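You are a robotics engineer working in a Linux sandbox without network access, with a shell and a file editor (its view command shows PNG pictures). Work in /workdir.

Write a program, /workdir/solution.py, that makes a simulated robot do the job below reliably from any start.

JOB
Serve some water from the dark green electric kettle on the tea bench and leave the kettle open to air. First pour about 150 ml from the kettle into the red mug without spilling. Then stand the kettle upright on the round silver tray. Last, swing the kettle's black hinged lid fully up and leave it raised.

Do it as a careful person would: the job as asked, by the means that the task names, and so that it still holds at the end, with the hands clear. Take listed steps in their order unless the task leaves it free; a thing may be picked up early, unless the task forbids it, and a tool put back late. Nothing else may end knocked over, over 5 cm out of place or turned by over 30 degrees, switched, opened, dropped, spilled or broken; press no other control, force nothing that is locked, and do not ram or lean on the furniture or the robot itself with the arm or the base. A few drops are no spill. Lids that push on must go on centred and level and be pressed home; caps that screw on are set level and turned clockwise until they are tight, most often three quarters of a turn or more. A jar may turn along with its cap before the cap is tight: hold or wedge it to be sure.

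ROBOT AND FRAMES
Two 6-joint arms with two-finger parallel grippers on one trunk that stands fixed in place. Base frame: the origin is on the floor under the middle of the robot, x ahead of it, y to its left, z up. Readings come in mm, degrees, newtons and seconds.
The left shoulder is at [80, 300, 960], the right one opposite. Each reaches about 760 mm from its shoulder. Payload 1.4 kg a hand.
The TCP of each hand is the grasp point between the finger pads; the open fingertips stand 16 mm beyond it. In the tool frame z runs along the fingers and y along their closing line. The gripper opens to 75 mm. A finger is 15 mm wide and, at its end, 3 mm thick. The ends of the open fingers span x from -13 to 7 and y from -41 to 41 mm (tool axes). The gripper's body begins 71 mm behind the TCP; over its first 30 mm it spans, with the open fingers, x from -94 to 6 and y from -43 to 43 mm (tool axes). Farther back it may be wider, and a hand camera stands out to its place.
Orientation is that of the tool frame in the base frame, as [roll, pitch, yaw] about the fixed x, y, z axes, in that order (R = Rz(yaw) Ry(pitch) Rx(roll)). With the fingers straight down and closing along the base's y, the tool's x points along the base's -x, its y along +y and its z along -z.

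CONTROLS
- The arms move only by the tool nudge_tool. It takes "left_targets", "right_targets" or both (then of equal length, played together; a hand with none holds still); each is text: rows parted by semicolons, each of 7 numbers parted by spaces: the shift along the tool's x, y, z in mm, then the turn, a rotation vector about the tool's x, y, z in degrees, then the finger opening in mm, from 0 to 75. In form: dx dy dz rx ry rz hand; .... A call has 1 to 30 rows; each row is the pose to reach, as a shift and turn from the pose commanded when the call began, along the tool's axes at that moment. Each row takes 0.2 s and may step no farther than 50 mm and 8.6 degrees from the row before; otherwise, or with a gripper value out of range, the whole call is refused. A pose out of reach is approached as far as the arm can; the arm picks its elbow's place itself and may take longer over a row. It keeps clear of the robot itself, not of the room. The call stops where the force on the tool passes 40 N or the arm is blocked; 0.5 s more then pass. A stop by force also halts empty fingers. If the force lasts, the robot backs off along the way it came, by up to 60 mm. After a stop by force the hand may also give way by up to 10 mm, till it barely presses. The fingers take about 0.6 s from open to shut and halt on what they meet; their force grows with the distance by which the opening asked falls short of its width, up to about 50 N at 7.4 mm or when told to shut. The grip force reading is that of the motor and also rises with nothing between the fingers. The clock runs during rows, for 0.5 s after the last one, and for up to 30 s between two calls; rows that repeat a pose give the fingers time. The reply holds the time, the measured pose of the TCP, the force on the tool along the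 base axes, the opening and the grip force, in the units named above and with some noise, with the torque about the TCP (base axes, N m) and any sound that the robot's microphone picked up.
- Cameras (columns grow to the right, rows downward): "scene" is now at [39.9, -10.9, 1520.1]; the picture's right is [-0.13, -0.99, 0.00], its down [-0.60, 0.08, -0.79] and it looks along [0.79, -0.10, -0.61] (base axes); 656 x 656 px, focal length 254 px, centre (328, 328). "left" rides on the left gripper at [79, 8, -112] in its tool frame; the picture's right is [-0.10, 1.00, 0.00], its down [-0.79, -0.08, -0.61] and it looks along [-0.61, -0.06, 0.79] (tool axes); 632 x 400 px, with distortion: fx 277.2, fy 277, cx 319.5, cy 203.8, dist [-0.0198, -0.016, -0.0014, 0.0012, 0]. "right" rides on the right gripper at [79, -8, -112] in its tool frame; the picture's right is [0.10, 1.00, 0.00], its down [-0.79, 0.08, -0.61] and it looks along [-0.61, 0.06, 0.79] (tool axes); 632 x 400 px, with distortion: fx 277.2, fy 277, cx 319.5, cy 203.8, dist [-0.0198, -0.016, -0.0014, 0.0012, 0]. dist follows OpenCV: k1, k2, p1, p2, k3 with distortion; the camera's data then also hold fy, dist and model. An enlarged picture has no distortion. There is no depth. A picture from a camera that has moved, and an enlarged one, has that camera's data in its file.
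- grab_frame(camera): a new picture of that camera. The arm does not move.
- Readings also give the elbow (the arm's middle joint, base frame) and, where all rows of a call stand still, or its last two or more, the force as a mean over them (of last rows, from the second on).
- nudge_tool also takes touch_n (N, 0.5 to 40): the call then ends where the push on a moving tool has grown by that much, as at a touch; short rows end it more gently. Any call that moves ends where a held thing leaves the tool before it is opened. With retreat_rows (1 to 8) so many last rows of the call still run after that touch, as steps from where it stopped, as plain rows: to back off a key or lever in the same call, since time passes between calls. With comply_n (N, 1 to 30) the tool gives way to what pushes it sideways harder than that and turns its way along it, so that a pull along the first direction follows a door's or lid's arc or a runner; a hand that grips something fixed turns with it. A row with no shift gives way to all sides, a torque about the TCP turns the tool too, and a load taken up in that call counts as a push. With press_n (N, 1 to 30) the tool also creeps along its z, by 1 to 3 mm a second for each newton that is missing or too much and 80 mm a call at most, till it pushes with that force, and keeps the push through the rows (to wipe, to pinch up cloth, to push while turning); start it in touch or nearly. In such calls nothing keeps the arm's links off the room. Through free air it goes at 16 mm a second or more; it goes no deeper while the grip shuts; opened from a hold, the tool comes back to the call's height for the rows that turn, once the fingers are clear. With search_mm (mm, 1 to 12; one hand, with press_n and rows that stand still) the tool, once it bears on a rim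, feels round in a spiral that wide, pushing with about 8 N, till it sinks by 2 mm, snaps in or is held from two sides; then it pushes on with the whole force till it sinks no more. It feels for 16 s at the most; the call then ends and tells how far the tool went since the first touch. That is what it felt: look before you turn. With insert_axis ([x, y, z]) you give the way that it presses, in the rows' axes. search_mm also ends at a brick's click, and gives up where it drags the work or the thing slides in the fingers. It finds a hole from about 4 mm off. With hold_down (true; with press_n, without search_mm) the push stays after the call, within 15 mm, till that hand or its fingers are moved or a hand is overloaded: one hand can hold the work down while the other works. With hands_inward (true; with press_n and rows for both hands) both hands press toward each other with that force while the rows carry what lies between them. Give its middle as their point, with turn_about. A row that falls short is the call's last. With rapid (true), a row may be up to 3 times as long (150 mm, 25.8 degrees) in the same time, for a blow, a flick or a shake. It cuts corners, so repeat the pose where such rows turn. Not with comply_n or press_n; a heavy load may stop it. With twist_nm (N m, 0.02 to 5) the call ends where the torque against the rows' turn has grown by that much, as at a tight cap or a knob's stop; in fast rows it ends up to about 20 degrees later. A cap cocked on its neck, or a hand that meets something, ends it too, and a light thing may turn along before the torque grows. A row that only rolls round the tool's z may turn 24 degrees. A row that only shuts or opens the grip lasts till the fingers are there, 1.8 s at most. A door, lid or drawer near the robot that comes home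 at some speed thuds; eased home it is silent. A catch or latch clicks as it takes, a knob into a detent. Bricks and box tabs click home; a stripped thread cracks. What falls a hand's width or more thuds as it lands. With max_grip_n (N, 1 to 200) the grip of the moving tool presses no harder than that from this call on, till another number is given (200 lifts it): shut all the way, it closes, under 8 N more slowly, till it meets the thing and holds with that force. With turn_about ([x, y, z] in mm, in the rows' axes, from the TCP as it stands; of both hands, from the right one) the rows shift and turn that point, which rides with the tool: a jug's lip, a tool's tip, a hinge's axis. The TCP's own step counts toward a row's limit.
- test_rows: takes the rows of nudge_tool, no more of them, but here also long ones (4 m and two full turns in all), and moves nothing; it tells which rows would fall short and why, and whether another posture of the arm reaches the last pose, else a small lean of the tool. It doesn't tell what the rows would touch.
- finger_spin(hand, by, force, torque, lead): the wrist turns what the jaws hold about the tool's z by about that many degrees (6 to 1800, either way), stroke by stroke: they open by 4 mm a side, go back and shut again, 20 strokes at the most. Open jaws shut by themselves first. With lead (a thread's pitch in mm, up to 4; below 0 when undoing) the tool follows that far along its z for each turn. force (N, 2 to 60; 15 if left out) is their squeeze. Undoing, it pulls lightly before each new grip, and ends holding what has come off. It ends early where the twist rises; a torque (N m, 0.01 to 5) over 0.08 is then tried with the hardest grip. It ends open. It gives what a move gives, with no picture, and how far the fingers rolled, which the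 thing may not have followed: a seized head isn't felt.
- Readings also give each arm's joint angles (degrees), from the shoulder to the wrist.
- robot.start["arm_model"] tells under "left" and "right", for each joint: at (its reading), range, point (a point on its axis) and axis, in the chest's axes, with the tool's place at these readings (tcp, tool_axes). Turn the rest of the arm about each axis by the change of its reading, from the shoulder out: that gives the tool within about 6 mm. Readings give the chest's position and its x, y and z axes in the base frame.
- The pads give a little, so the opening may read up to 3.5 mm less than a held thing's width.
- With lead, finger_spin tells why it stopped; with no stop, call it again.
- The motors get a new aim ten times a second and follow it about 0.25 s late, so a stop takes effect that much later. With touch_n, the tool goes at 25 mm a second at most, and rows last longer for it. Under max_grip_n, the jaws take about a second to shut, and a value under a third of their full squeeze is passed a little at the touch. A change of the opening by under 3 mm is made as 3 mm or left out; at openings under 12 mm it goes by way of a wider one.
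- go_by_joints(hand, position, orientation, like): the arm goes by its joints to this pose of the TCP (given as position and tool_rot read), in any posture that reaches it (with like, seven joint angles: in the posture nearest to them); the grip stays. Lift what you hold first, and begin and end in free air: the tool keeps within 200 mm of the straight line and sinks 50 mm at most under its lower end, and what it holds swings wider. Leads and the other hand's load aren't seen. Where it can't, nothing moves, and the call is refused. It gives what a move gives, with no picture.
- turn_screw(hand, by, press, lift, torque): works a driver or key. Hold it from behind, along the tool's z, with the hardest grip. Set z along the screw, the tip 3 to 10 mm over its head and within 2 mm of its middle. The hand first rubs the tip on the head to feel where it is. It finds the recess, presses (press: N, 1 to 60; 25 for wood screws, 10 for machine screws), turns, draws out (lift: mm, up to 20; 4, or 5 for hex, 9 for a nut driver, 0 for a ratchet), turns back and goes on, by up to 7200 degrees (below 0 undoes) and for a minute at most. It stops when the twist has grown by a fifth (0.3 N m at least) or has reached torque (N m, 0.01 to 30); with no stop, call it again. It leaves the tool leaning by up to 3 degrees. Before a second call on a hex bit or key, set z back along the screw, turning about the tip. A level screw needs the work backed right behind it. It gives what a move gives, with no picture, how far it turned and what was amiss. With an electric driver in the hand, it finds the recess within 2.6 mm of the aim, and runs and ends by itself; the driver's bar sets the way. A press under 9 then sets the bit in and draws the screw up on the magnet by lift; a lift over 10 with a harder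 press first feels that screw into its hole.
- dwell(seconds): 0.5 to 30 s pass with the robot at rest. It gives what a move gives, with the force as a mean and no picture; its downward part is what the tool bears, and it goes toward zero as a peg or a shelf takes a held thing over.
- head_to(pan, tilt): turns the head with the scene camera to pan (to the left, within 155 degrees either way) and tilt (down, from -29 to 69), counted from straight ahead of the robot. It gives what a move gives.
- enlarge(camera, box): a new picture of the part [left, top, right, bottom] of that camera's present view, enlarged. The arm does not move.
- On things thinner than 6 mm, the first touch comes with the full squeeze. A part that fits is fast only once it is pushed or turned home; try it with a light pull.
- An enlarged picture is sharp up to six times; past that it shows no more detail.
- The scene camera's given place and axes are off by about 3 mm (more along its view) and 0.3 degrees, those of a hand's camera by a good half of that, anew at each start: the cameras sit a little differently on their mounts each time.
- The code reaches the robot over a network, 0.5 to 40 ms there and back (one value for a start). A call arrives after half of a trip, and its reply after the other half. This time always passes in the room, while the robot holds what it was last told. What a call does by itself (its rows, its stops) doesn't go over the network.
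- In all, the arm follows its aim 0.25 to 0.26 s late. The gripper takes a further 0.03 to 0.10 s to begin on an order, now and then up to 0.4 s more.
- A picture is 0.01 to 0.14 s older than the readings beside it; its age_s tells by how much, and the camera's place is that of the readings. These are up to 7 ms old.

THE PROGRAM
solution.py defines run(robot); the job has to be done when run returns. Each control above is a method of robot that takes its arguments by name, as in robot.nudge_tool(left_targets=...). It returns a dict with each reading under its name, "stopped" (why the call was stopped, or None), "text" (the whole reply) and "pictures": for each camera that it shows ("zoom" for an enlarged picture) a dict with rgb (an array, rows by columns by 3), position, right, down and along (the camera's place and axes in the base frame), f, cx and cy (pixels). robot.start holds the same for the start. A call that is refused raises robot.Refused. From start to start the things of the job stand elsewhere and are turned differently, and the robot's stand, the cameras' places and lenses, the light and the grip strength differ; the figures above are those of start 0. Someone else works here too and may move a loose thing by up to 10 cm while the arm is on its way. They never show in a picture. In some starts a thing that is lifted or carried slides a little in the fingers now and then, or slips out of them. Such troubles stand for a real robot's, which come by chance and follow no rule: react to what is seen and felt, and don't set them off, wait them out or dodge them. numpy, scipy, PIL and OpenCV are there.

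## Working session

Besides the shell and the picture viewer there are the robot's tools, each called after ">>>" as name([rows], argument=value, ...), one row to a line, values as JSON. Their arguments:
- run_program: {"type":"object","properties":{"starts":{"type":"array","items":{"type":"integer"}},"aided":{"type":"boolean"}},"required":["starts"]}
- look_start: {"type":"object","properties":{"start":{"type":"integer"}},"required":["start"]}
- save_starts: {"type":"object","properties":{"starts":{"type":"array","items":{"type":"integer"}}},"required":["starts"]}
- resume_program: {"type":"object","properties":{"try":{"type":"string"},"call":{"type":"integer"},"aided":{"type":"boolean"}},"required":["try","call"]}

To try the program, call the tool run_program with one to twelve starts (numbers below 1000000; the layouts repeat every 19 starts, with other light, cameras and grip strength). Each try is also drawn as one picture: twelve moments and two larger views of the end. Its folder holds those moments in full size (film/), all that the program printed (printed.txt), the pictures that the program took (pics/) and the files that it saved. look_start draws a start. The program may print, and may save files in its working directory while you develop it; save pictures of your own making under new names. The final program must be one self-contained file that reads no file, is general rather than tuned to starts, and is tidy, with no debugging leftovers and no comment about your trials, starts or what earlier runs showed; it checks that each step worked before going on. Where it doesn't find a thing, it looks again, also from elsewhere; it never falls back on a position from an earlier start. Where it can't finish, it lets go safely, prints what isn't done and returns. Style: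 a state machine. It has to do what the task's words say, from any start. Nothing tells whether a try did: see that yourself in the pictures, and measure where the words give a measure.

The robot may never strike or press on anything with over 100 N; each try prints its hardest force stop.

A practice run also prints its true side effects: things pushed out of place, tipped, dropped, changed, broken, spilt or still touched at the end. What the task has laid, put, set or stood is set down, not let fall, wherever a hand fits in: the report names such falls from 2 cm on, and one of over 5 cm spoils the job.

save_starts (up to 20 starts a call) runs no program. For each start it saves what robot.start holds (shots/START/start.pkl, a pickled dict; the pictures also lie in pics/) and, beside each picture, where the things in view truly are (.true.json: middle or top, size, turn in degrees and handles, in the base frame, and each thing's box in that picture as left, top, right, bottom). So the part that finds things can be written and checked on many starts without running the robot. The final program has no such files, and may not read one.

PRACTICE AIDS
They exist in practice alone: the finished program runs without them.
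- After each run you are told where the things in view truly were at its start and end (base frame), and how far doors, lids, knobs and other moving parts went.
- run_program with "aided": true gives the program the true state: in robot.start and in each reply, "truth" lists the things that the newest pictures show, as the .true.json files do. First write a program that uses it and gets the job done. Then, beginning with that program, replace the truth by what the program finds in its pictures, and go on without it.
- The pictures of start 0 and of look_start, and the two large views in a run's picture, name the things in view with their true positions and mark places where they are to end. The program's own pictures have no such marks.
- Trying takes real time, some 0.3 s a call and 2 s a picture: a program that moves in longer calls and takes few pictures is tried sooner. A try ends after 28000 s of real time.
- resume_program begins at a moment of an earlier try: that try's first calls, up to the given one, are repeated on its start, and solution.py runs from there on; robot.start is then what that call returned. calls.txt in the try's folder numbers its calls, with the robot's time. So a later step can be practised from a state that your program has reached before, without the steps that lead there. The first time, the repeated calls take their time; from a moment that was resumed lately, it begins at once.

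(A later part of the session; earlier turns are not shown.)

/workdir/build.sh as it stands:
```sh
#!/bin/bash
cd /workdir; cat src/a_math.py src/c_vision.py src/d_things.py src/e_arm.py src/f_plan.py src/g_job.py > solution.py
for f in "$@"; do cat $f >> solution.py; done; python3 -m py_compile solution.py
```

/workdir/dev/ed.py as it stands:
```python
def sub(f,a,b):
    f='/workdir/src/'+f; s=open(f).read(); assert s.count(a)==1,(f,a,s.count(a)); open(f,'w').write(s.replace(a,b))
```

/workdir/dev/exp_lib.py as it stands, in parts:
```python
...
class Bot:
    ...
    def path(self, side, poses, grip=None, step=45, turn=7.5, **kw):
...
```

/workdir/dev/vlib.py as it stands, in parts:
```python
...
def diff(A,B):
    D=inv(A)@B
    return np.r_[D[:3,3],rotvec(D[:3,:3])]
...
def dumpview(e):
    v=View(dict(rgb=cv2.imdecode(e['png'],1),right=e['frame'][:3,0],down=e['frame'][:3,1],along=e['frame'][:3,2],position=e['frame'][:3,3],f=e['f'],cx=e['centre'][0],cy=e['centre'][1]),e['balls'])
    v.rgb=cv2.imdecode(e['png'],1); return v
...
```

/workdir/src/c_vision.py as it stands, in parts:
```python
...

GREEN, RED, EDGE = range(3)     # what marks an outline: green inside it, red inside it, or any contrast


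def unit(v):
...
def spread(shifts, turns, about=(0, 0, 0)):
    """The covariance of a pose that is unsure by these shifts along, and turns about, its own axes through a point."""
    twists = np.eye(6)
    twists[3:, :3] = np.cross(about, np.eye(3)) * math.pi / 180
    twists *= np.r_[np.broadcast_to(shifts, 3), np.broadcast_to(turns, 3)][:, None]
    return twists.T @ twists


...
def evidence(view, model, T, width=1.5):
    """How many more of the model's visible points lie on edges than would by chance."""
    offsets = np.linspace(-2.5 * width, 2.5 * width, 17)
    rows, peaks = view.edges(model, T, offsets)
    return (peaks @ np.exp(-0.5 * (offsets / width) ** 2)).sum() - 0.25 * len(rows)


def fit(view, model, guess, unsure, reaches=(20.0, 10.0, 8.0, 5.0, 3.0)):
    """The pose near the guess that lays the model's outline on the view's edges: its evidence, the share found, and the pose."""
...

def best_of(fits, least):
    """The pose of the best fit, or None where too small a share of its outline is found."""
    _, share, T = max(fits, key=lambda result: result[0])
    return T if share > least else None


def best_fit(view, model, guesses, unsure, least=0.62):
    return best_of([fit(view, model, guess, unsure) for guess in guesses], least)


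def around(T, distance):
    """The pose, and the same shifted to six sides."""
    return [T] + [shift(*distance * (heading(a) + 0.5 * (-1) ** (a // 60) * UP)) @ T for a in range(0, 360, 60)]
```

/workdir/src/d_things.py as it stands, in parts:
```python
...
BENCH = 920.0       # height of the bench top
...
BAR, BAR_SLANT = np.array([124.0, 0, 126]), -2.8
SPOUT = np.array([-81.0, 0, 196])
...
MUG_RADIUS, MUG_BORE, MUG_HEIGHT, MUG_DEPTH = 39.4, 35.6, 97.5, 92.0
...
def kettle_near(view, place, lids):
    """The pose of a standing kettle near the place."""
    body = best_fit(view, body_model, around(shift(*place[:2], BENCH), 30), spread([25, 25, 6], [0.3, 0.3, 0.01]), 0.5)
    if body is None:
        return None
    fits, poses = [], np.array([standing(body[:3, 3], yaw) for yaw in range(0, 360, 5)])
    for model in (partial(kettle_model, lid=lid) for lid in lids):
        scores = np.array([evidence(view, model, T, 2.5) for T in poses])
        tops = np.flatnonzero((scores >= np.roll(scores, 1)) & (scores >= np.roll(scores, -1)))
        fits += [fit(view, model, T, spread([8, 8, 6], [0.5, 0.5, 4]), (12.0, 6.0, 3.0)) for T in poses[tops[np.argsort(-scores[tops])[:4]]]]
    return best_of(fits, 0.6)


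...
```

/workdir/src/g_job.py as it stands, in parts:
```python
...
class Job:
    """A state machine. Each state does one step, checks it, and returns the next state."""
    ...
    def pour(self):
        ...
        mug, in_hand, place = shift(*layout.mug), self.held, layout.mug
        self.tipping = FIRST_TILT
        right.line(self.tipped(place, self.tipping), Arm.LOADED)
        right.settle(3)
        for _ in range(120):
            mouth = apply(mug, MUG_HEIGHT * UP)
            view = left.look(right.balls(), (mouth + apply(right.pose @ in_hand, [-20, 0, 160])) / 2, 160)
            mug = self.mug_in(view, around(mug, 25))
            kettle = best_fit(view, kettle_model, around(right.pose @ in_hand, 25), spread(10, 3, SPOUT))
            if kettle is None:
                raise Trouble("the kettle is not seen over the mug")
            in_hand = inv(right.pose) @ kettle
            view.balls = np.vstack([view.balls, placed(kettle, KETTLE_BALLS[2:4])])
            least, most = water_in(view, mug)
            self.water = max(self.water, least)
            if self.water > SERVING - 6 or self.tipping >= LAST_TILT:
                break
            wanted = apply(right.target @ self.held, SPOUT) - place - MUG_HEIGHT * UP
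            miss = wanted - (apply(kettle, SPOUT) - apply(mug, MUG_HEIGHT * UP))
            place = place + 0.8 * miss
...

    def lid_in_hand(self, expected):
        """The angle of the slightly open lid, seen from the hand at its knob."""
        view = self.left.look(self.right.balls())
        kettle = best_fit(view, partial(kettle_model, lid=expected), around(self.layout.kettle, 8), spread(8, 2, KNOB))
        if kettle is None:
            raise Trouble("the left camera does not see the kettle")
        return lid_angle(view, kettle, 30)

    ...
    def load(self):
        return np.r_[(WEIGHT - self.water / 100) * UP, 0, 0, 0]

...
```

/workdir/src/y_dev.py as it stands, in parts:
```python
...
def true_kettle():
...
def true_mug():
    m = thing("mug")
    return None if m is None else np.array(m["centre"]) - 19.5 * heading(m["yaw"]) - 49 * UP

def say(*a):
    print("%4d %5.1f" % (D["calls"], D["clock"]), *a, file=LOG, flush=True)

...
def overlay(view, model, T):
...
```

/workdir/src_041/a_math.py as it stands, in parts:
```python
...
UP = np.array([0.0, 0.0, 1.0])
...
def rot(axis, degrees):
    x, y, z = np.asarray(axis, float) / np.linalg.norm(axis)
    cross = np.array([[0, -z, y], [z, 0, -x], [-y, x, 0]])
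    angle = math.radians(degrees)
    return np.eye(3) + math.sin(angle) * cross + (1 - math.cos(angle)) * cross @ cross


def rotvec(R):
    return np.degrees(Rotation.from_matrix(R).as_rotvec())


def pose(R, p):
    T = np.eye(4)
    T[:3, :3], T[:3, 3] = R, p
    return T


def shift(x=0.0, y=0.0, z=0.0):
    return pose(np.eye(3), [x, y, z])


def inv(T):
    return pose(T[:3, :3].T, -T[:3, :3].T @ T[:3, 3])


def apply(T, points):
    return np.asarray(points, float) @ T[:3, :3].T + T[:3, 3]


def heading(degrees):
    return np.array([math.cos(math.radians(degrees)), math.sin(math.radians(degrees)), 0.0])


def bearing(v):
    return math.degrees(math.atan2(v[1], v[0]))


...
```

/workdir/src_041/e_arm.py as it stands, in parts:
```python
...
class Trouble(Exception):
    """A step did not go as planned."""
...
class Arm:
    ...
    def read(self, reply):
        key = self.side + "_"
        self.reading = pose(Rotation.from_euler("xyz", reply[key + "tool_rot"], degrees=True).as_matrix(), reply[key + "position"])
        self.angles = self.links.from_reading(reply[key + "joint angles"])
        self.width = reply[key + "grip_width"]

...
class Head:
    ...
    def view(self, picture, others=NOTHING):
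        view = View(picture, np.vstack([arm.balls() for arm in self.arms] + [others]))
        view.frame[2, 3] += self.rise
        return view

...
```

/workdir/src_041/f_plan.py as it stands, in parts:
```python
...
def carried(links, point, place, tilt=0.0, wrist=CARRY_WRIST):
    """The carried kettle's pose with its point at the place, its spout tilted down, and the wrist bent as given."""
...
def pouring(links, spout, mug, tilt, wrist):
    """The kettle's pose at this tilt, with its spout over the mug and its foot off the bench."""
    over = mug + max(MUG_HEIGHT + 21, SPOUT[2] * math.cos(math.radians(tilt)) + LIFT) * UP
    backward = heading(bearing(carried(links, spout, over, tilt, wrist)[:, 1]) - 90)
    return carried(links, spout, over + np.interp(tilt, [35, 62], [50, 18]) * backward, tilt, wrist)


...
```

View /tmp/m.png

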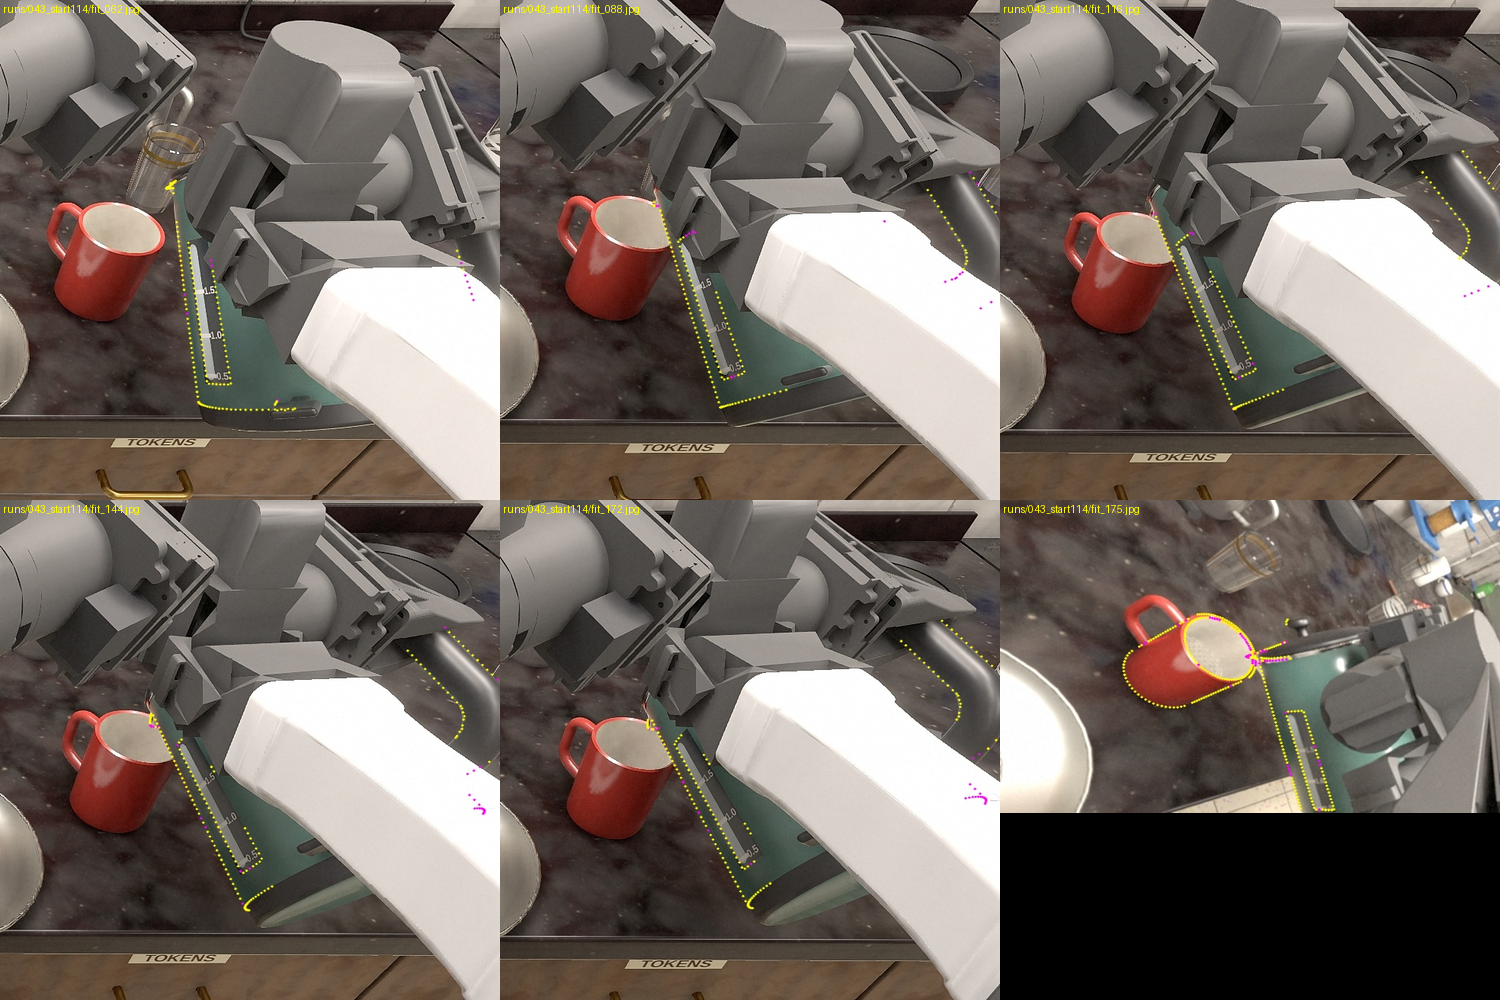

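```bash
cd /workdir; cat > dev/pl.py <<'EOF'
exec(open('/workdir/dev/vlib.py').read())
def pours(run):
    """list of pours; each a list of steps with kinematic kettle pose, fitted poses and truth"""
    D=pickle.load(open('/workdir/runs/%s/dump.pkl'%run,'rb'))
    C=[c for c in map(pickle.loads,pickle.load(open('/workdir/runs/%s/ckpt.pkl'%run,'rb')))]
    out=[]
    for i,c in enumerate(C):
        if c['state']!='pour': continue
        end=C[i+1]['call'] if i+1<len(C) else 1e9
        held=c['job']['held']; ih=held; steps=[]; mug=None
        for d in D:
            if not c['call']<d['call']<=end: continue
            if d['name']=='mug' and d['who']=='mug_in': mug=d['T']
            if d['who']=='pour':
                P=d['guesses'][0]@inv(ih); ih=inv(P)@d['T']
                if d['K'] is not None: steps.append(dict(d=d,P=P,held=held,mug=mug,lmug=c['layout']['mug'],K=d['K'],tmug=d['mug'],T=d['T']))
        out.append(steps)
    return out
def axes(s):
    K=s['K']; return rot(UP,-bearing(-K[:,0]+K[:,2]))
def errs(s,T):
    return axes(s)@(apply(T,SPOUT)-apply(s['mug'],MUG_HEIGHT*UP)-(apply(s['K'],SPOUT)-s['tmug']-MUG_HEIGHT*UP))
def rng(E): return ' '.join('%3.0f..%-3.0f'%(a,b) for a,b in zip(np.min(E,0),np.max(E,0)))
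if __name__=='__main__':
  for f in sorted(sum([glob.glob('/workdir/runs/%s*/dump.pkl'%p) for p in sys.argv[1:]],[])):
    run=f.split('/')[-2]
    for steps in pours(run):
        if len(steps)<5: continue
        kin=[axes(s)@(apply(s['P']@s['held'],SPOUT)-s['lmug']-(apply(s['K'],SPOUT)-s['tmug'])) for s in steps]
        cam=[errs(s,s['T']) for s in steps]
        s=steps[-1]; los=axes(s)@(s['tmug']+MUG_HEIGHT*UP-s['d']['frame'][:3,3])
        print(run,'L%-2d'%(int(run.split('start')[1])%19),'n%-2d'%len(steps),'kin',rng(kin),'| cam',rng(cam),'| los',np.round(los),'ev %.0f %.0f'%(evidence(dumpview(steps[0]['d']),kettle_model,steps[0]['T'],.9),evidence(dumpview(s['d']),kettle_model,s['T'],.9)))
EOF
python3 dev/pl.py 03 040 041 042
```

```text
035_start0 L0  n25 kin -10..2   -12..-3  -12..-6  | cam -17..3   -23..-2  -29..-7  | los [  11. -340. -347.] ev 112 46
035_start7 L7  n23 kin   1..6    -4..-0   -7..-4  | cam -11..-0  -15..0   -19..-9  | los [-168. -243. -355.] ev 56 52
036_start12 L12 n24 kin  -2..6   -25..-14 -14..-6  | cam  -4..7   -25..-3  -22..-7  | los [  23. -388. -362.] ev 117 50
036_start18 L18 n22 kin  -5..4   -10..-5  -12..-5  | cam -10..-4   -9..-2  -17..-10 | los [-149. -267. -347.] ev 58 62
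036_start3 L3  n23 kin -18..-2   50..64  -11..8   | cam  -2..13   -5..37  -11..24  | los [   5. -313. -369.] ev 29 69
036_start3 L3  n31 kin -16..-4   47..62   -9..4   | cam  -2..2   -12..8   -13..-7  | los [   1. -317. -371.] ev 44 80
036_start3 L3  n32 kin -16..-4   46..60  -10..3   | cam  -4..10   -7..9   -13..0   | los [   2. -315. -372.] ev 25 59
036_start3 L3  n45 kin -12..-2   30..46   -7..1   | cam  -2..15  -14..38  -15..24  | los [ -11. -311. -366.] ev 24 69
036_start4 L4  n23 kin   6..12  -10..-3  -10..-2  | cam  -7..4   -11..-2  -16..-6  | los [-142. -260. -359.] ev 60 62
036_start9 L9  n22 kin   1..11   -9..-2  -16..-10 | cam  -6..1    -9..-3  -15..-7  | los [-152. -242. -380.] ev 62 92
041_start100 L5  n20 kin  -2..4    -8..-1   -7..-4  | cam  -3..-0   -8..-4  -11..-8  | los [ -84. -331. -396.] ev 91 77
041_start104 L9  n23 kin   4..9    -1..5   -11..-5  | cam  -6..1    -8..-1  -16..-7  | los [-194. -197. -379.] ev 62 51
041_start107 L12 n24 kin -17..-4  -14..-5  -12..-8  | cam  -4..4   -13..2   -14..-4  | los [  -7. -389. -369.] ev 136 66
041_start96 L1  n21 kin  -2..4    -3..-1  -11..-6  | cam -12..-3  -11..-3  -18..-7  | los [-177. -255. -361.] ev 68 58
041_start97 L2  n22 kin  -1..7    -1..3   -18..-5  | cam  -3..2    -7..-3  -10..-7  | los [-115. -317. -330.] ev 89 69
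041_start98 L3  n25 kin  -4..6   -11..-3   -7..-4  | cam  -5..4   -16..8   -15..6   | los [-144. -316. -395.] ev 59 69
042_start114 L0  n31 kin  -2..4    -9..-2   -7..-3  | cam -30..3   -25..0   -34..-1  | los [   7. -351. -360.] ev 95 46
042_start114 L0  n50 kin  -2..3     3..15   -6..-1  | cam -19..8   -25..14  -31..9   | los [  31. -348. -358.] ev 97 41
042_start118 L4  n21 kin   2..9     4..14  -13..-5  | cam  -3..4    -7..-3   -8..-5  | los [-137. -268. -351.] ev 65 91
042_start120 L6  n19 kin  -5..2     2..6    -8..-6  | cam  -5..-1   -5..-2   -9..-7  | los [-196. -213. -381.] ev 66 95
042_start121 L7  n20 kin  -8..2    -3..-0  -13..-9  | cam  -5..2    -6..-3  -11..-6  | los [-152. -289. -366.] ev 73 75
042_start122 L8  n21 kin   0..6    -9..-5   -7..-3  | cam  -8..-1   -4..3   -14..-4  | los [-199. -200. -369.] ev 63 73
042_start124 L10 n35 kin  -8..1   -12..-7   -9..-7  | cam  -6..1   -26..-4  -29..-5  | los [ -43. -346. -378.] ev 78 32
```

```bash
cd /workdir; cat > dev/pv.py <<'EOF'
exec(open('/workdir/dev/pl.py').read().split("if __name__")[0])
from multiprocessing import Pool
RUNS=[f.split('/')[-2] for p in ('035','036_start12','036_start18','036_start4','036_start9','041','042') for f in sorted(glob.glob('/workdir/runs/%s*/dump.pkl'%p))]
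def level(s,T,v,give):
    """slide T along the line of sight till the spout's height over the mug is within give of the kinematic one"""
    eye=v.frame[:3,3]; p=apply(T,SPOUT)
    z=apply(s['P']@s['held'],SPOUT)[2]-s['lmug'][2]+apply(s['mug'],MUG_HEIGHT*UP)[2]-MUG_HEIGHT
    z+=np.clip(p[2]-z,-give,give)
    return shift(*(p-eye)*(z-p[2])/(p-eye)[2])@T
def variant(a):
    name,run=a; out=[]
    o=dict(shrink=0,n=1,sig=(10,3),give=None,chain=True,reaches=(20.,10.,8.,5.,3.),re=False); o.update(name)
    for steps in pours(run):
        if len(steps)<5: continue
        ih=steps[0]['held']; E=[];S=[]
        for i,s in enumerate(steps):
            v=dumpview(s['d']); v.balls=v.balls-[0,0,0,o['shrink']]
            g=s['P']@ih
            if o['n']==0: T=s['T']; sh=1
            else:
                first=i==0
                ev,sh,T=max([fit(v,kettle_model,x,spread(10,3,SPOUT) if first else spread(*o['sig'],SPOUT),(20.,10.,8.,5.,3.) if first else o['reaches']) for x in around(g,25)[:7 if first else o['n']]],key=lambda r:r[0])
            L=T if o['give'] is None else level(s,T,v,o['give'])
            ih=inv(s['P'])@(L if o['re'] else T)
            E.append(errs(s,L)); S.append(sh)
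        out.append((run,np.array(E),min(S)))
    return out
if __name__=='__main__':
  with Pool(2) as p:
    for name in eval(sys.argv[1]):
        R=sum(p.map(variant,[(name,r) for r in RUNS]),[])
        E=np.vstack([e for _,e,_ in R])
        print(name,'mean',E.mean(0),'sd',E.std(0),'range',rng(E),'minshare %.2f'%min(s for *_,s in R),'| worst',[(r[4:],int(np.abs(e[:,:2]-E.mean(0)[:2]).max())) for r,e,_ in sorted(R,key=lambda x:-np.abs(x[1][:,:2]-E.mean(0)[:2]).max())[:4]],flush=True)
EOF
export OMP_NUM_THREADS=1 OPENBLAS_NUM_THREADS=1; time python3 dev/pv.py "[dict(n=0),dict(n=0,give=0),dict(n=0,give=3),dict(n=0,give=6),dict(),dict(shrink=12),dict(shrink=22),dict(shrink=12,sig=(2,.5),reaches=(12.,6.,3.)),dict(shrink=12,give=3),dict(shrink=12,sig=(2,.5),reaches=(12.,6.,3.),give=3,re=True)]"
```

```text
{'n': 0} mean [ -2.3  -6.7 -10.2] sd [4.1 5.2 4.8] range -30..8   -26..14  -34..9   minshare 1.00 | worst [('start114', 28), ('start114', 21), ('start124', 18), ('start12', 18)]
{'n': 0, 'give': 0} mean [-1.9 -4.5 -7.7] sd [3.7 4.1 3.3] range -28..7   -19..7   -18..-1  minshare 1.00 | worst [('start114', 26), ('start114', 18), ('start97', 14), ('start0', 14)]
{'n': 0, 'give': 3} mean [-2.1 -5.1 -8.6] sd [3.8 3.5 2.3] range -28..8   -19..6   -16..1   minshare 1.00 | worst [('start114', 26), ('start114', 17), ('start0', 14), ('start12', 13)]
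{'n': 0, 'give': 6} mean [-2.2 -5.6 -9.1] sd [3.9 3.6 2.6] range -29..8   -22..9   -19..4   minshare 1.00 | worst [('start114', 26), ('start114', 17), ('start12', 16), ('start0', 14)]
{} mean [-2.2 -6.4 -9.9] sd [4.  4.9 4.8] range -22..6   -27..4   -34..-1  minshare 0.64 | worst [('start114', 20), ('start114', 19), ('start12', 18), ('start124', 15)]
{'shrink': 12} mean [ -3.5  -8.2 -12.5] sd [5.7 7.5 8.1] range -28..6   -35..2   -47..-2  minshare 0.51 | worst [('start0', 26), ('start114', 24), ('start124', 22), ('start114', 21)]
{'shrink': 22} mean [ -2.8  -7.8 -11.7] sd [5.  7.9 8.3] range -33..7   -58..4   -59..2   minshare 0.43 | worst [('start0', 50), ('start114', 31), ('start12', 29), ('start114', 25)]
{'shrink': 12, 'sig': (2, 0.5), 'reaches': (12.0, 6.0, 3.0)} mean [-1.2 -5.7 -9. ] sd [2.7 3.7 2.6] range  -7..6   -20..2   -23..-3  minshare 0.53 | worst [('start114', 14), ('start124', 8), ('start122', 7), ('start7', 7)]
{'shrink': 12, 'give': 3} mean [-3.4 -4.5 -8.7] sd [5.3 3.  2.2] range -28..6   -14..7   -17..-4  minshare 0.51 | worst [('start114', 25), ('start12', 18), ('start124', 17), ('start0', 13)]
{'shrink': 12, 'sig': (2, 0.5), 'reaches': (12.0, 6.0, 3.0), 'give': 3, 're': True} mean [-1.4 -4.9 -8.1] sd [2.5 3.1 2.2] range  -7..6   -15..2   -17..0   minshare 0.53 | worst [('start97', 10), ('start124', 8), ('start12', 7), ('start122', 6)]
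real	3m39.579s
user	7m1.991s
sys	0m6.799s
```

```bash
cd /workdir; export OMP_NUM_THREADS=1 OPENBLAS_NUM_THREADS=1; time python3 dev/pv.py "[dict(shrink=s,sig=g,reaches=r,give=v,re=True) for s,g,r,v in [(0,(2,.5),(12.,6.,3.),3),(0,(2,.5),(12.,6.,3.),6),(6,(2,.5),(12.,6.,3.),5),(0,(1,.3),(12.,6.,3.),5),(6,(1,.3),(12.,6.,3.),5),(0,(4,.5),(12.,6.,3.),5),(0,(4,.3),(12.,6.,3.),5),(0,(2,1),(12.,6.,3.),5),(0,(2,.5),(20.,10.,8.,5.,3.),5),(0,(2,.5),(8.,5.,3.),5)]]"
```

```text
{'shrink': 0, 'sig': (2, 0.5), 'reaches': (12.0, 6.0, 3.0), 'give': 3, 're': True} mean [-1.7 -4.9 -8.1] sd [2.4 3.  2.3] range  -6..5   -16..3   -15..1   minshare 0.66 | worst [('start97', 10), ('start114', 7), ('start12', 7), ('start124', 7)]
{'shrink': 0, 'sig': (2, 0.5), 'reaches': (12.0, 6.0, 3.0), 'give': 6, 're': True} mean [-1.5 -5.2 -8.4] sd [2.4 2.6 1.8] range  -7..6   -12..1   -13..-2  minshare 0.65 | worst [('start12', 7), ('start124', 7), ('start0', 6), ('start97', 6)]
{'shrink': 6, 'sig': (2, 0.5), 'reaches': (12.0, 6.0, 3.0), 'give': 5, 're': True} mean [-1.2 -5.3 -8.6] sd [2.6 2.8 1.6] range  -7..6   -14..2   -13..-4  minshare 0.61 | worst [('start124', 8), ('start12', 7), ('start97', 7), ('start122', 6)]
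{'shrink': 0, 'sig': (1, 0.3), 'reaches': (12.0, 6.0, 3.0), 'give': 5, 're': True} mean [-1.7 -5.5 -8.7] sd [2.4 2.8 1.7] range  -7..6   -13..0   -13..-4  minshare 0.62 | worst [('start12', 7), ('start97', 7), ('start124', 6), ('start107', 5)]
{'shrink': 6, 'sig': (1, 0.3), 'reaches': (12.0, 6.0, 3.0), 'give': 5, 're': True} mean [-1.3 -5.2 -8.5] sd [2.5 2.6 1.5] range  -7..6   -13..2   -13..-4  minshare 0.60 | worst [('start97', 7), ('start12', 6), ('start122', 6), ('start124', 6)]
{'shrink': 0, 'sig': (4, 0.5), 'reaches': (12.0, 6.0, 3.0), 'give': 5, 're': True} mean [-1.7 -4.7 -8. ] sd [2.3 2.6 2.3] range  -7..5   -12..2   -13..1   minshare 0.65 | worst [('start97', 7), ('start124', 7), ('start12', 7), ('start0', 6)]
{'shrink': 0, 'sig': (4, 0.3), 'reaches': (12.0, 6.0, 3.0), 'give': 5, 're': True} mean [-2.  -4.5 -7.8] sd [2.7 2.9 2.7] range -14..5   -12..5   -13..4   minshare 0.57 | worst [('start114', 11), ('start97', 7), ('start12', 7), ('start124', 7)]
{'shrink': 0, 'sig': (2, 1), 'reaches': (12.0, 6.0, 3.0), 'give': 5, 're': True} mean [-1.2 -5.2 -8.4] sd [2.7 2.6 1.7] range  -6..7   -13..1   -13..-3  minshare 0.68 | worst [('start114', 8), ('start97', 7), ('start124', 6), ('start12', 6)]
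{'shrink': 0, 'sig': (2, 0.5), 'reaches': (20.0, 10.0, 8.0, 5.0, 3.0), 'give': 5, 're': True} mean [-1.4 -5.1 -8.3] sd [2.4 2.6 1.9] range  -7..5   -13..1   -13..-1  minshare 0.64 | worst [('start97', 7), ('start124', 7), ('start12', 6), ('start0', 6)]
{'shrink': 0, 'sig': (2, 0.5), 'reaches': (8.0, 5.0, 3.0), 'give': 5, 're': True} mean [-1.5 -5.1 -8.3] sd [2.4 2.5 1.8] range  -7..5   -13..1   -13..-2  minshare 0.64 | worst [('start97', 7), ('start124', 7), ('start12', 6), ('start0', 5)]
real	3m48.161s
user	7m26.067s
sys	0m2.219s
```

```bash
cd /workdir; cat > /tmp/p2.py <<'EOF'
exec(open('/workdir/dev/pv.py').read().split("if __name__")[0])
for steps in pours('043_start114'):
    ih=steps[0]['held']
    for i,s in enumerate(steps):
        v=dumpview(s['d']); g=s['P']@ih
        w=max([fit(v,kettle_model,x,spread(10,3,SPOUT)) for x in around(g,25)],key=lambda r:r[0]) if i==0 or i>26 else None
        t=w if i==0 else fit(v,kettle_model,g,spread(2,.6,SPOUT))
        L=level(s,t[2],v,5); ih=inv(s['P'])@L
        H=inv(s['P'])@s['K']
        if w: print(s['d']['call'],'tight %.0f %.2f'%t[:2],errs(s,L),rotvec((inv(s['K'])@L)[:3,:3]),'wide %.0f %.2f'%w[:2],errs(s,level(s,w[2],v,5)),'| true in hand',diff(steps[0]['held']@shift(*BAR),H@shift(*BAR)))
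EOF
python3 /tmp/p2.py
```

```text
Traceback (most recent call last):
  File "/tmp/p2.py", line 1, in <module>
    exec(open('/workdir/dev/pv.py').read().split("if __name__")[0])
    ~~~~^^^^^^^^^^^^^^^^^^^^^^^^^^^^^^^^^^^^^^^^^^^^^^^^^^^^^^^^^^^
  File "<string>", line 1
    exec(open('/workdir/dev/pl.py').read().split("
                                                 ^
SyntaxError: unterminated string literal (detected at line 1)
```

```bash
cd /workdir; sed -i 's|exec(open(./workdir/dev/pv.py.).read().split("if __name__")\[0\])|exec(open("/workdir/dev/pv.py").read().rsplit("if __name__",1)[0])|' /tmp/p2.py; python3 /tmp/p2.py
```

```text
61 tight 100 0.79 [ -1.5  -5.1 -11.4] [-0.3  1.9  1. ] wide 100 0.79 [ -1.5  -5.1 -11.4] | true in hand [ 5.1  0.   3.3 -2.3  0.1  1.5]
167 tight 48 0.83 [ 0.  -6.1 -7.9] [-0.4  2.6  0.7] wide 49 0.80 [-15.2   0.5  -9.8] | true in hand [ 3.1 -1.5  2.  -3.   0.5  1.7]
171 tight 55 0.78 [ -0.4  -9.4 -10.8] [-0.8  2.2  0.7] wide 55 0.78 [ -0.8  -9.3 -10.8] | true in hand [ 3.3 -3.   2.7 -2.8  0.6  2.1]
175 tight 51 0.81 [ 0.  -8.1 -8.9] [-0.7  2.5  0.7] wide 56 0.83 [ 1.5 -8.6 -9.2] | true in hand [ 2.5 -2.   2.6 -2.9  0.4  2.1]
179 tight 50 0.80 [-0.2 -6.6 -8. ] [0.  2.9 0.6] wide 53 0.81 [ 1.4 -7.7 -9.1] | true in hand [ 2.4 -1.1  1.5 -3.1  0.5  2.1]
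183 tight 50 0.79 [-0.2 -7.8 -9.3] [0.2 3.1 0.7] wide 52 0.89 [-2.2  1.  -0.7] | true in hand [ 2.7 -1.5  1.4 -3.   0.5  2.2]
187 tight 45 0.72 [ 1.  -7.4 -9.4] [0.  2.9 1.1] wide 47 0.74 [ 1.3 -7.5 -9.4] | true in hand [ 2.9 -1.7  1.2 -3.   0.6  2.1]
191 tight 50 0.74 [ 1.3 -8.7 -9.5] [0.4 3.1 0.8] wide 48 0.83 [-5.  -5.5 -9.5] | true in hand [ 2.7 -2.1  0.8 -3.   0.7  2.2]
195 tight 24 0.60 [ 0.6  3.6 -6.5] [2.4 3.7 3.3] wide 51 0.83 [-0.9 -5.8 -6.2] | true in hand [ 2.4 -4.3  1.8 -5.3  0.3 -1.7]
199 tight 24 0.61 [-3.6 -1.5 -5.7] [1.3 3.6 1.2] wide 44 0.79 [ 3.1 -9.7 -7.4] | true in hand [ 1.7 -5.3  3.2 -5.2  0.5 -1.3]
203 tight 26 0.65 [-3.4 -1.8 -5. ] [1.  4.1 0.7] wide 43 0.80 [-5.2 -2.3 -2.1] | true in hand [ 2.  -4.9  3.7 -5.2  0.3 -1.5]
207 tight 35 0.73 [ 0.1 -1.6 -1.9] [1.1 4.  0. ] wide 44 0.76 [ 6.5 -5.4 -3.4] | true in hand [ 1.8 -3.1  2.1 -5.6  0.3 -1.3]
211 tight 49 0.84 [ 2.4 -2.3 -3.8] [0.7 3.5 0.3] wide 56 0.90 [-0.6 -5.3 -7. ] | true in hand [ 2.1 -3.4  1.5 -5.5  0.3 -1.5]
215 tight 46 0.76 [ 2.6 -3.1 -3.3] [0.6 3.7 0.2] wide 42 0.79 [-12.7   8.7   3.2] | true in hand [ 1.8 -4.1  2.5 -5.4  0.3 -1.4]
219 tight 43 0.69 [ 3.1 -6.8 -5. ] [ 0.4  3.9 -0.1] wide 45 0.71 [ 3.5 -6.7 -4.7] | true in hand [ 1.9 -5.5  3.1 -5.1  0.4 -1.3]
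223 tight 41 0.74 [ 2.9 -4.4 -2. ] [ 0.4  4.1 -0.1] wide 46 0.74 [ 6.3 -8.7 -6. ] | true in hand [ 1.3 -3.6  2.6 -5.4  0.1 -1.5]
227 tight 37 0.73 [ 2.3 -4.5 -3.2] [ 0.4  3.7 -0.1] wide 38 0.75 [-4.7 -5.1 -6.4] | true in hand [ 1.6 -3.7  2.5 -5.5  0.2 -1.4]
231 tight 42 0.76 [ 2.5 -4.2 -3.1] [ 0.2  3.6 -0.1] wide 41 0.77 [ 2.5 -4.1 -3.1] | true in hand [ 1.6 -4.1  1.9 -5.4  0.2 -1.5]
235 tight 45 0.82 [ 0.6 -5.2 -3.7] [-0.1  3.3 -0.3] wide 46 0.81 [-6.6 -6.2 -7.1] | true in hand [ 1.9 -4.6  1.9 -5.2  0.4 -1.3]
239 tight 41 0.75 [ 1.3 -4.9 -4. ] [-0.1  3.4  0.1] wide 43 0.79 [-4.7 -5.3 -7.4] | true in hand [ 2.3 -4.4  1.9 -5.3  0.4 -1.5]
243 tight 38 0.73 [ 1.6 -4.  -3.2] [ 0.5  3.5 -0. ] wide 42 0.75 [ 4.5 -7.9 -7. ] | true in hand [ 2.7 -4.5  0.9 -5.5  0.6 -1.5]
247 tight 41 0.73 [ 1.3 -3.7 -3. ] [0.5 3.6 0.1] wide 46 0.78 [-6.4 -5.8 -7.1] | true in hand [ 1.8 -4.3  1.1 -5.4  0.5 -1.5]
251 tight 41 0.71 [ 1.6 -5.4 -4.8] [0.4 3.7 0.5] wide 45 0.75 [-6.5 -5.6 -7.5] | true in hand [ 2.2 -5.4  1.6 -5.3  0.5 -1.6]
255 tight 43 0.78 [ 1.  -6.9 -5.2] [-0.1  3.5  0. ] wide 47 0.78 [-6.3 -5.9 -6.5] | true in hand [ 1.1 -6.3  2.7 -5.2  0.5 -1.4]
259 tight 43 0.75 [ 1.6 -6.4 -4.5] [ 0.2  3.7 -0.1] wide 47 0.76 [ 5.  -3.9 -1.2] | true in hand [ 1.5 -5.8  2.4 -5.4  0.4 -1.2]
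263 tight 43 0.73 [ 0.6 -6.7 -5. ] [-0.3  3.4 -0. ] wide 45 0.73 [ 9.  -4.8 -1.4] | true in hand [ 1.9 -6.6  2.8 -5.2  0.4 -1.4]
```

```bash
cd /workdir; cat > /tmp/e.py <<'EOF'
import sys; sys.path.insert(0,'dev')
from ed import sub
sub('g_job.py','''            kettle = best_fit(view, kettle_model, around(right.pose @ in_hand, 25), spread(10, 3, SPOUT))
            if kettle is None:
                raise Trouble("the kettle is not seen over the mug")
''','''            kettle = self.kettle_over(view, mug, right.pose @ in_hand)
''')
sub('g_job.py','''    def lid_in_hand(self, expected):
''','''    def kettle_over(self, view, mug, expected):
        """The pouring kettle's pose. The view tells well in what direction the spout lies, and the right arm how high."""
        score, share, steady = fit(view, kettle_model, expected, spread(2, 0.6, SPOUT))
        jumps = [fit(view, kettle_model, T, spread(10, 3, SPOUT)) for T in around(expected, 25)]
        kettle = best_of([(1.4 * score, share, steady)] + jumps)
        if kettle is None:
            raise Trouble("the kettle is not seen over the mug")
        spout = apply(kettle, SPOUT)
        excess = spout[2] - mug[2, 3] - apply(self.right.pose @ self.held, SPOUT)[2] + BENCH
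        sight = spout - view.frame[:3, 3]
        return shift(*sight * (np.clip(excess, -5, 5) - excess) / sight[2]) @ kettle

    def lid_in_hand(self, expected):
''')
sub('c_vision.py','def best_of(fits, least):','def best_of(fits, least=ENOUGH):')
sub('c_vision.py','unsure, least=0.62):','unsure, least=ENOUGH):')
sub('c_vision.py','''or any contrast
''','''or any contrast
ENOUGH = 0.62                   # the share of a thing's outline that has to be found
''')
sub('d_things.py','return best_of(fits, 0.6)','return best_of(fits, 0.6)')
sub('f_plan.py','''    backward = heading(bearing(carried(links, spout, over, tilt, wrist)[:, 1]) - 90)
    return carried(links, spout, over + np.interp(tilt, [35, 62], [50, 18]) * backward, tilt, wrist)
''','''    backward = bearing(carried(links, spout, over, tilt, wrist)[:, 1]) - 90
    return carried(links, spout, over + rot(UP, backward) @ [np.interp(tilt, [35, 62], [50, 18]), 3, 0], tilt, wrist)
''')
EOF
python3 /tmp/e.py; cat >> src/y_dev.py <<'EOF'

_ko = Job.kettle_over
def kettle_over(self, view, mug, expected):
    D["last"] = []
    try:
        T = _ko(self, view, mug, expected)
    finally:
        L = D["last"]; w = max(L[1:], key=lambda r: r[0])
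        say("  fit pour kettle %d/100 ev%.0f wide %.2f ev%.0f" % (100 * L[0][1], L[0][0], w[1], w[0]))
    overlay(view, kettle_model, T)
    D["dump"].append(dict(call=view.call, who="pour", name="kettle", guesses=[expected], T=T, K=true_kettle(), mug=true_mug(), frame=view.frame.copy(), f=view.f, centre=view.centre, balls=view.balls, png=view.png))
    return T
Job.kettle_over = kettle_over
EOF
./build.sh src/y_dev.py
```

```text
(no output)
```

>>> run_program(starts=[133,125,127,128,129,130], aided=true)

```text
start 133: the program ran to its end; ended at 362 s after 212 calls; force stops 0; side effects: none; picture: runs/044_start133/film.png
truly, at the start (base frame, mm): kettle middle [564.0, 151.0, 1018.0], turned -174.0 degrees; mug middle [613.0, -351.0, 969.0], turned 30.0 degrees; serving tray top [531.0, -153.0, 922.0], turned 94.0 degrees; kettle lid middle [592.0, 153.0, 1119.0], turned to -0.0 degrees (shut 0.0, open 82.0); kettle switch middle [531.0, 245.0, 942.0], turned to -0.0 degrees (shut 0.0, open 14.0); serving tray middle [531.0, -153.0, 930.0], turned 94.0 degrees; tokens drawer middle [628.0, -430.0, 764.0], slid to 0.0 (shut 0.0, open 336.0); spoons drawer middle [628.0, 21.0, 764.0], slid to 0.0 (shut 0.0, open 336.0)
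truly, at the end (base frame, mm): kettle middle [514.0, -179.0, 1022.0], turned -123.0 degrees; mug middle [613.0, -351.0, 969.0], turned 30.0 degrees; kettle lid middle [503.0, -197.0, 1180.0], turned to 81.7 degrees (shut 0.0, open 82.0); kettle switch middle [420.0, -147.0, 946.0], turned to 0.0 degrees (shut 0.0, open 14.0)
truly, parts that move: kettle lid turns from 0 (shut) to 82 (open) degrees: -0 at the start, -0 to 81.7 on the way, 81.7 at the end; kettle switch turns from 0 (shut) to 14 (open) degrees: -0 at the start, -0 to -0 on the way, 0 at the end; tokens drawer slides from 0 (shut) to 336 (open) mm: 0 at the start, 0 to 0 on the way, 0 at the end; spoons drawer slides from 0 (shut) to 336 (open) mm: 0 at the start, 0 to 0 on the way, 0 at the end
Done: about 146 ml poured.

start 125: the program ran to its end; ended at 319 s after 188 calls; force stops 0; side effects: none; picture: runs/044_start125/film.png
truly, at the start (base frame, mm): kettle middle [550.0, 99.0, 1018.0], turned -90.0 degrees; mug middle [529.0, -373.0, 969.0], turned 49.0 degrees; serving tray top [550.0, -110.0, 922.0], turned 0.0 degrees; kettle lid middle [551.0, 127.0, 1119.0], turned to -0.0 degrees (shut 0.0, open 82.0); kettle switch middle [453.0, 75.0, 942.0], turned to -0.0 degrees (shut 0.0, open 14.0); saucer middle [670.0, 230.0, 928.0], turned -115.0 degrees; tokens drawer middle [528.0, -380.0, 764.0], slid to 0.0 (shut 0.0, open 336.0); spoons drawer middle [528.0, 71.0, 764.0], slid to 0.0 (shut 0.0, open 336.0); tea glass middle [660.0, -430.0, 966.0], turned 150.0 degrees
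truly, at the end (base frame, mm): kettle middle [532.0, -137.0, 1022.0], turned -119.0 degrees; mug middle [529.0, -373.0, 969.0], turned 49.0 degrees; serving tray top [550.0, -110.0, 922.0], turned 0.0 degrees; kettle lid middle [522.0, -156.0, 1180.0], turned to 81.8 degrees (shut 0.0, open 82.0)
truly, parts that move: kettle lid turns from 0 (shut) to 82 (open) degrees: -0 at the start, -0 to 81.8 on the way, 81.8 at the end; kettle switch turns from 0 (shut) to 14 (open) degrees: -0 at the start, -0 to -0 on the way, 0 at the end; tokens drawer slides from 0 (shut) to 336 (open) mm: 0 at the start, 0 to 0 on the way, 0 at the end; spoons drawer slides from 0 (shut) to 336 (open) mm: 0 at the start, 0 to 0 on the way, 0 at the end; coffee plate dial turns from 0 (shut) to 160 (open) degrees: 0 at the start, 0 to 0 on the way, 0 at the end; coffee plunger slides from 0 (shut) to 12 (open) mm: -0 at the start, -0 to -0 on the way, -0 at the end; sugar plunger slides from 0 (shut) to 12 (open) mm: -0 at the start, -0 to -0 on the way, -0 at the end; tea plunger slides from 0 (shut) to 12 (open) mm: -0 at the start, -0 to -0 on the way, -0 at the end
Done: about 154 ml poured.

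start 127: the program ran to its end; ended at 328 s after 183 calls; force stops 0; side effects: none; picture: runs/044_start127/film.png
truly, at the start (base frame, mm): kettle middle [550.0, 149.0, 1018.0], turned -90.0 degrees; mug middle [499.0, -343.0, 969.0], turned -150.0 degrees; serving tray top [426.0, -117.0, 922.0], turned -1.0 degrees; kettle lid middle [551.0, 177.0, 1119.0], turned to -0.0 degrees (shut 0.0, open 82.0); kettle switch middle [453.0, 125.0, 942.0], turned to -0.0 degrees (shut 0.0, open 14.0); saucer middle [670.0, 280.0, 928.0], turned -115.0 degrees; spoons drawer middle [528.0, 121.0, 764.0], slid to 0.0 (shut 0.0, open 336.0); serving tray middle [426.0, -117.0, 930.0], turned -1.0 degrees; tokens drawer middle [528.0, -330.0, 764.0], slid to 0.0 (shut 0.0, open 336.0); tea glass middle [660.0, -380.0, 966.0], turned 150.0 degrees
truly, at the end (base frame, mm): kettle middle [414.0, -144.0, 1022.0], turned -106.0 degrees; mug middle [499.0, -343.0, 969.0], turned -150.0 degrees; serving tray top [426.0, -117.0, 922.0], turned -1.0 degrees; kettle lid middle [409.0, -165.0, 1180.0], turned to 81.7 degrees (shut 0.0, open 82.0); kettle switch middle [315.0, -140.0, 946.0], turned to 0.0 degrees (shut 0.0, open 14.0)
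truly, parts that move: kettle lid turns from 0 (shut) to 82 (open) degrees: -0 at the start, -0 to 82 on the way, 81.7 at the end; kettle switch turns from 0 (shut) to 14 (open) degrees: -0 at the start, -0 to -0 on the way, 0 at the end; spoons drawer slides from 0 (shut) to 336 (open) mm: 0 at the start, 0 to 0 on the way, 0 at the end; tokens drawer slides from 0 (shut) to 336 (open) mm: 0 at the start, 0 to 0 on the way, 0 at the end; coffee plate dial turns from 0 (shut) to 160 (open) degrees: 0 at the start, 0 to 0 on the way, 0 at the end; coffee plunger slides from 0 (shut) to 12 (open) mm: -0 at the start, -0 to -0 on the way, -0 at the end; sugar plunger slides from 0 (shut) to 12 (open) mm: -0 at the start, -0 to -0 on the way, -0 at the end
Done: about 150 ml poured.

start 128: the program ran to its end; ended at 612 s after 389 calls; force stops 0; side effects: none; picture: runs/044_start128/film.png
truly, at the start (base frame, mm): kettle middle [432.0, 187.0, 1018.0], turned -95.0 degrees; mug middle [411.0, -333.0, 969.0], turned -108.0 degrees; serving tray top [422.0, -88.0, 922.0], turned 5.0 degrees; kettle lid middle [435.0, 215.0, 1119.0], turned to -0.0 degrees (shut 0.0, open 82.0); kettle switch middle [334.0, 171.0, 942.0], turned to -0.0 degrees (shut 0.0, open 14.0); saucer middle [620.0, 280.0, 928.0], turned -115.0 degrees; tokens drawer middle [478.0, -330.0, 764.0], slid to 0.0 (shut 0.0, open 336.0); tea glass middle [610.0, -380.0, 966.0], turned 150.0 degrees; spoons drawer middle [478.0, 121.0, 764.0], slid to 0.0 (shut 0.0, open 336.0); gas knob middle [637.0, 610.0, 962.0], turned to 0.0 degrees (shut 0.0, open 160.0); serving tray middle [422.0, -88.0, 930.0], turned 5.0 degrees; coffee pot middle [693.0, 388.0, 972.0],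 turned -65.0 degrees
truly, at the end (base frame, mm): kettle middle [397.0, -140.0, 1022.0], turned -103.0 degrees; mug middle [411.0, -333.0, 969.0], turned -108.0 degrees; serving tray top [415.0, -106.0, 922.0], turned 10.0 degrees; kettle lid middle [393.0, -161.0, 1180.0], turned to 82.0 degrees (shut 0.0, open 82.0); kettle switch middle [298.0, -141.0, 946.0], turned to 0.0 degrees (shut 0.0, open 14.0); tea glass middle [610.0, -380.0, 966.0], turned 150.0 degrees
truly, parts that move: kettle lid turns from 0 (shut) to 82 (open) degrees: -0 at the start, -0 to 82 on the way, 82 at the end; kettle switch turns from 0 (shut) to 14 (open) degrees: -0 at the start, -0 to -0 on the way, 0 at the end; tokens drawer slides from 0 (shut) to 336 (open) mm: 0 at the start, 0 to 0 on the way, 0 at the end; spoons drawer slides from 0 (shut) to 336 (open) mm: 0 at the start, 0 to 0 on the way, 0 at the end; gas knob turns from 0 (shut) to 160 (open) degrees: 0 at the start, 0 to 0 on the way, 0 at the end; coffee plate dial turns from 0 (shut) to 160 (open) degrees: 0 at the start, 0 to 0 on the way, 0 at the end; coffee plunger slides from 0 (shut) to 12 (open) mm: -0 at the start, -0 to -0 on the way, -0 at the end
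Trouble in pour: the kettle is not seen over the mug
Trouble in pour: the kettle is not seen over the mug
Trouble in pour: the kettle is not seen over the mug
Trouble in pour: the kettle is not seen over the mug
Trouble in pour: the kettle is not seen over the mug
Trouble in pour: the kettle is not seen over the mug
Done: about 158 ml poured.

start 129: the program ran to its end; ended at 362 s after 215 calls; force stops 0; side effects: none; picture: runs/044_start129/film.png
truly, at the start (base frame, mm): kettle middle [453.0, 153.0, 1018.0], turned -178.0 degrees; mug middle [507.0, -266.0, 969.0], turned 60.0 degrees; serving tray top [550.0, -60.0, 922.0], turned 0.0 degrees; kettle lid middle [481.0, 153.0, 1119.0], turned to -0.0 degrees (shut 0.0, open 82.0); kettle switch middle [425.0, 248.0, 942.0], turned to -0.0 degrees (shut 0.0, open 14.0); saucer middle [670.0, 280.0, 928.0], turned -115.0 degrees; spoons drawer middle [528.0, 121.0, 764.0], slid to 0.0 (shut 0.0, open 336.0); tokens drawer middle [528.0, -330.0, 764.0], slid to 0.0 (shut 0.0, open 336.0); tea glass middle [660.0, -380.0, 966.0], turned 150.0 degrees; serving tray middle [550.0, -60.0, 930.0], turned 0.0 degrees
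truly, at the end (base frame, mm): kettle middle [535.0, -77.0, 1022.0], turned -116.0 degrees; mug middle [507.0, -266.0, 969.0], turned 60.0 degrees; kettle lid middle [526.0, -96.0, 1180.0], turned to 81.7 degrees (shut 0.0, open 82.0)
truly, parts that move: kettle lid turns from 0 (shut) to 82 (open) degrees: -0 at the start, -0 to 82 on the way, 81.7 at the end; kettle switch turns from 0 (shut) to 14 (open) degrees: -0 at the start, -0 to -0 on the way, 0 at the end; spoons drawer slides from 0 (shut) to 336 (open) mm: 0 at the start, 0 to 0 on the way, 0 at the end; tokens drawer slides from 0 (shut) to 336 (open) mm: 0 at the start, 0 to 0 on the way, 0 at the end; sugar plunger slides from 0 (shut) to 12 (open) mm: -0 at the start, -0 to -0 on the way, -0 at the end; tea plunger slides from 0 (shut) to 12 (open) mm: -0 at the start, -0 to -0 on the way, -0 at the end; coffee plunger slides from 0 (shut) to 12 (open) mm: -0 at the start, -0 to -0 on the way, -0 at the end
Done: about 149 ml poured.

start 130: the program ran to its end; ended at 319 s after 185 calls; force stops 0; side effects: none; picture: runs/044_start130/film.png
truly, at the start (base frame, mm): kettle middle [550.0, 149.0, 1018.0], turned -90.0 degrees; mug middle [531.0, -296.0, 969.0], turned 67.0 degrees; serving tray top [550.0, -60.0, 922.0], turned 0.0 degrees; kettle lid middle [551.0, 177.0, 1119.0], turned to -0.0 degrees (shut 0.0, open 82.0); kettle switch middle [453.0, 125.0, 942.0], turned to -0.0 degrees (shut 0.0, open 14.0); saucer middle [670.0, 280.0, 928.0], turned -115.0 degrees; spoons drawer middle [528.0, 121.0, 764.0], slid to 0.0 (shut 0.0, open 336.0); tokens drawer middle [528.0, -330.0, 764.0], slid to 0.0 (shut 0.0, open 336.0); tea glass middle [660.0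, -380.0, 966.0], turned 150.0 degrees
truly, at the end (base frame, mm): kettle middle [525.0, -86.0, 1022.0], turned -120.0 degrees; mug middle [531.0, -296.0, 969.0], turned 67.0 degrees; serving tray top [550.0, -60.0, 922.0], turned 0.0 degrees; kettle lid middle [515.0, -105.0, 1180.0], turned to 81.9 degrees (shut 0.0, open 82.0)
truly, parts that move: kettle lid turns from 0 (shut) to 82 (open) degrees: -0 at the start, -0 to 81.9 on the way, 81.9 at the end; kettle switch turns from 0 (shut) to 14 (open) degrees: -0 at the start, -0 to -0 on the way, 0 at the end; spoons drawer slides from 0 (shut) to 336 (open) mm: 0 at the start, 0 to 0 on the way, 0 at the end; tokens drawer slides from 0 (shut) to 336 (open) mm: 0 at the start, 0 to 0 on the way, 0 at the end; coffee plate dial turns from 0 (shut) to 160 (open) degrees: 0 at the start, 0 to 0 on the way, 0 at the end; coffee plunger slides from 0 (shut) to 12 (open) mm: -0 at the start, -0 to -0 on the way, -0 at the end; sugar plunger slides from 0 (shut) to 12 (open) mm: -0 at the start, -0 to -0 on the way, -0 at the end; tea plunger slides from 0 (shut) to 12 (open) mm: -0 at the start, -0 to -0 on the way, -0 at the end
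Done: about 153 ml poured.
```

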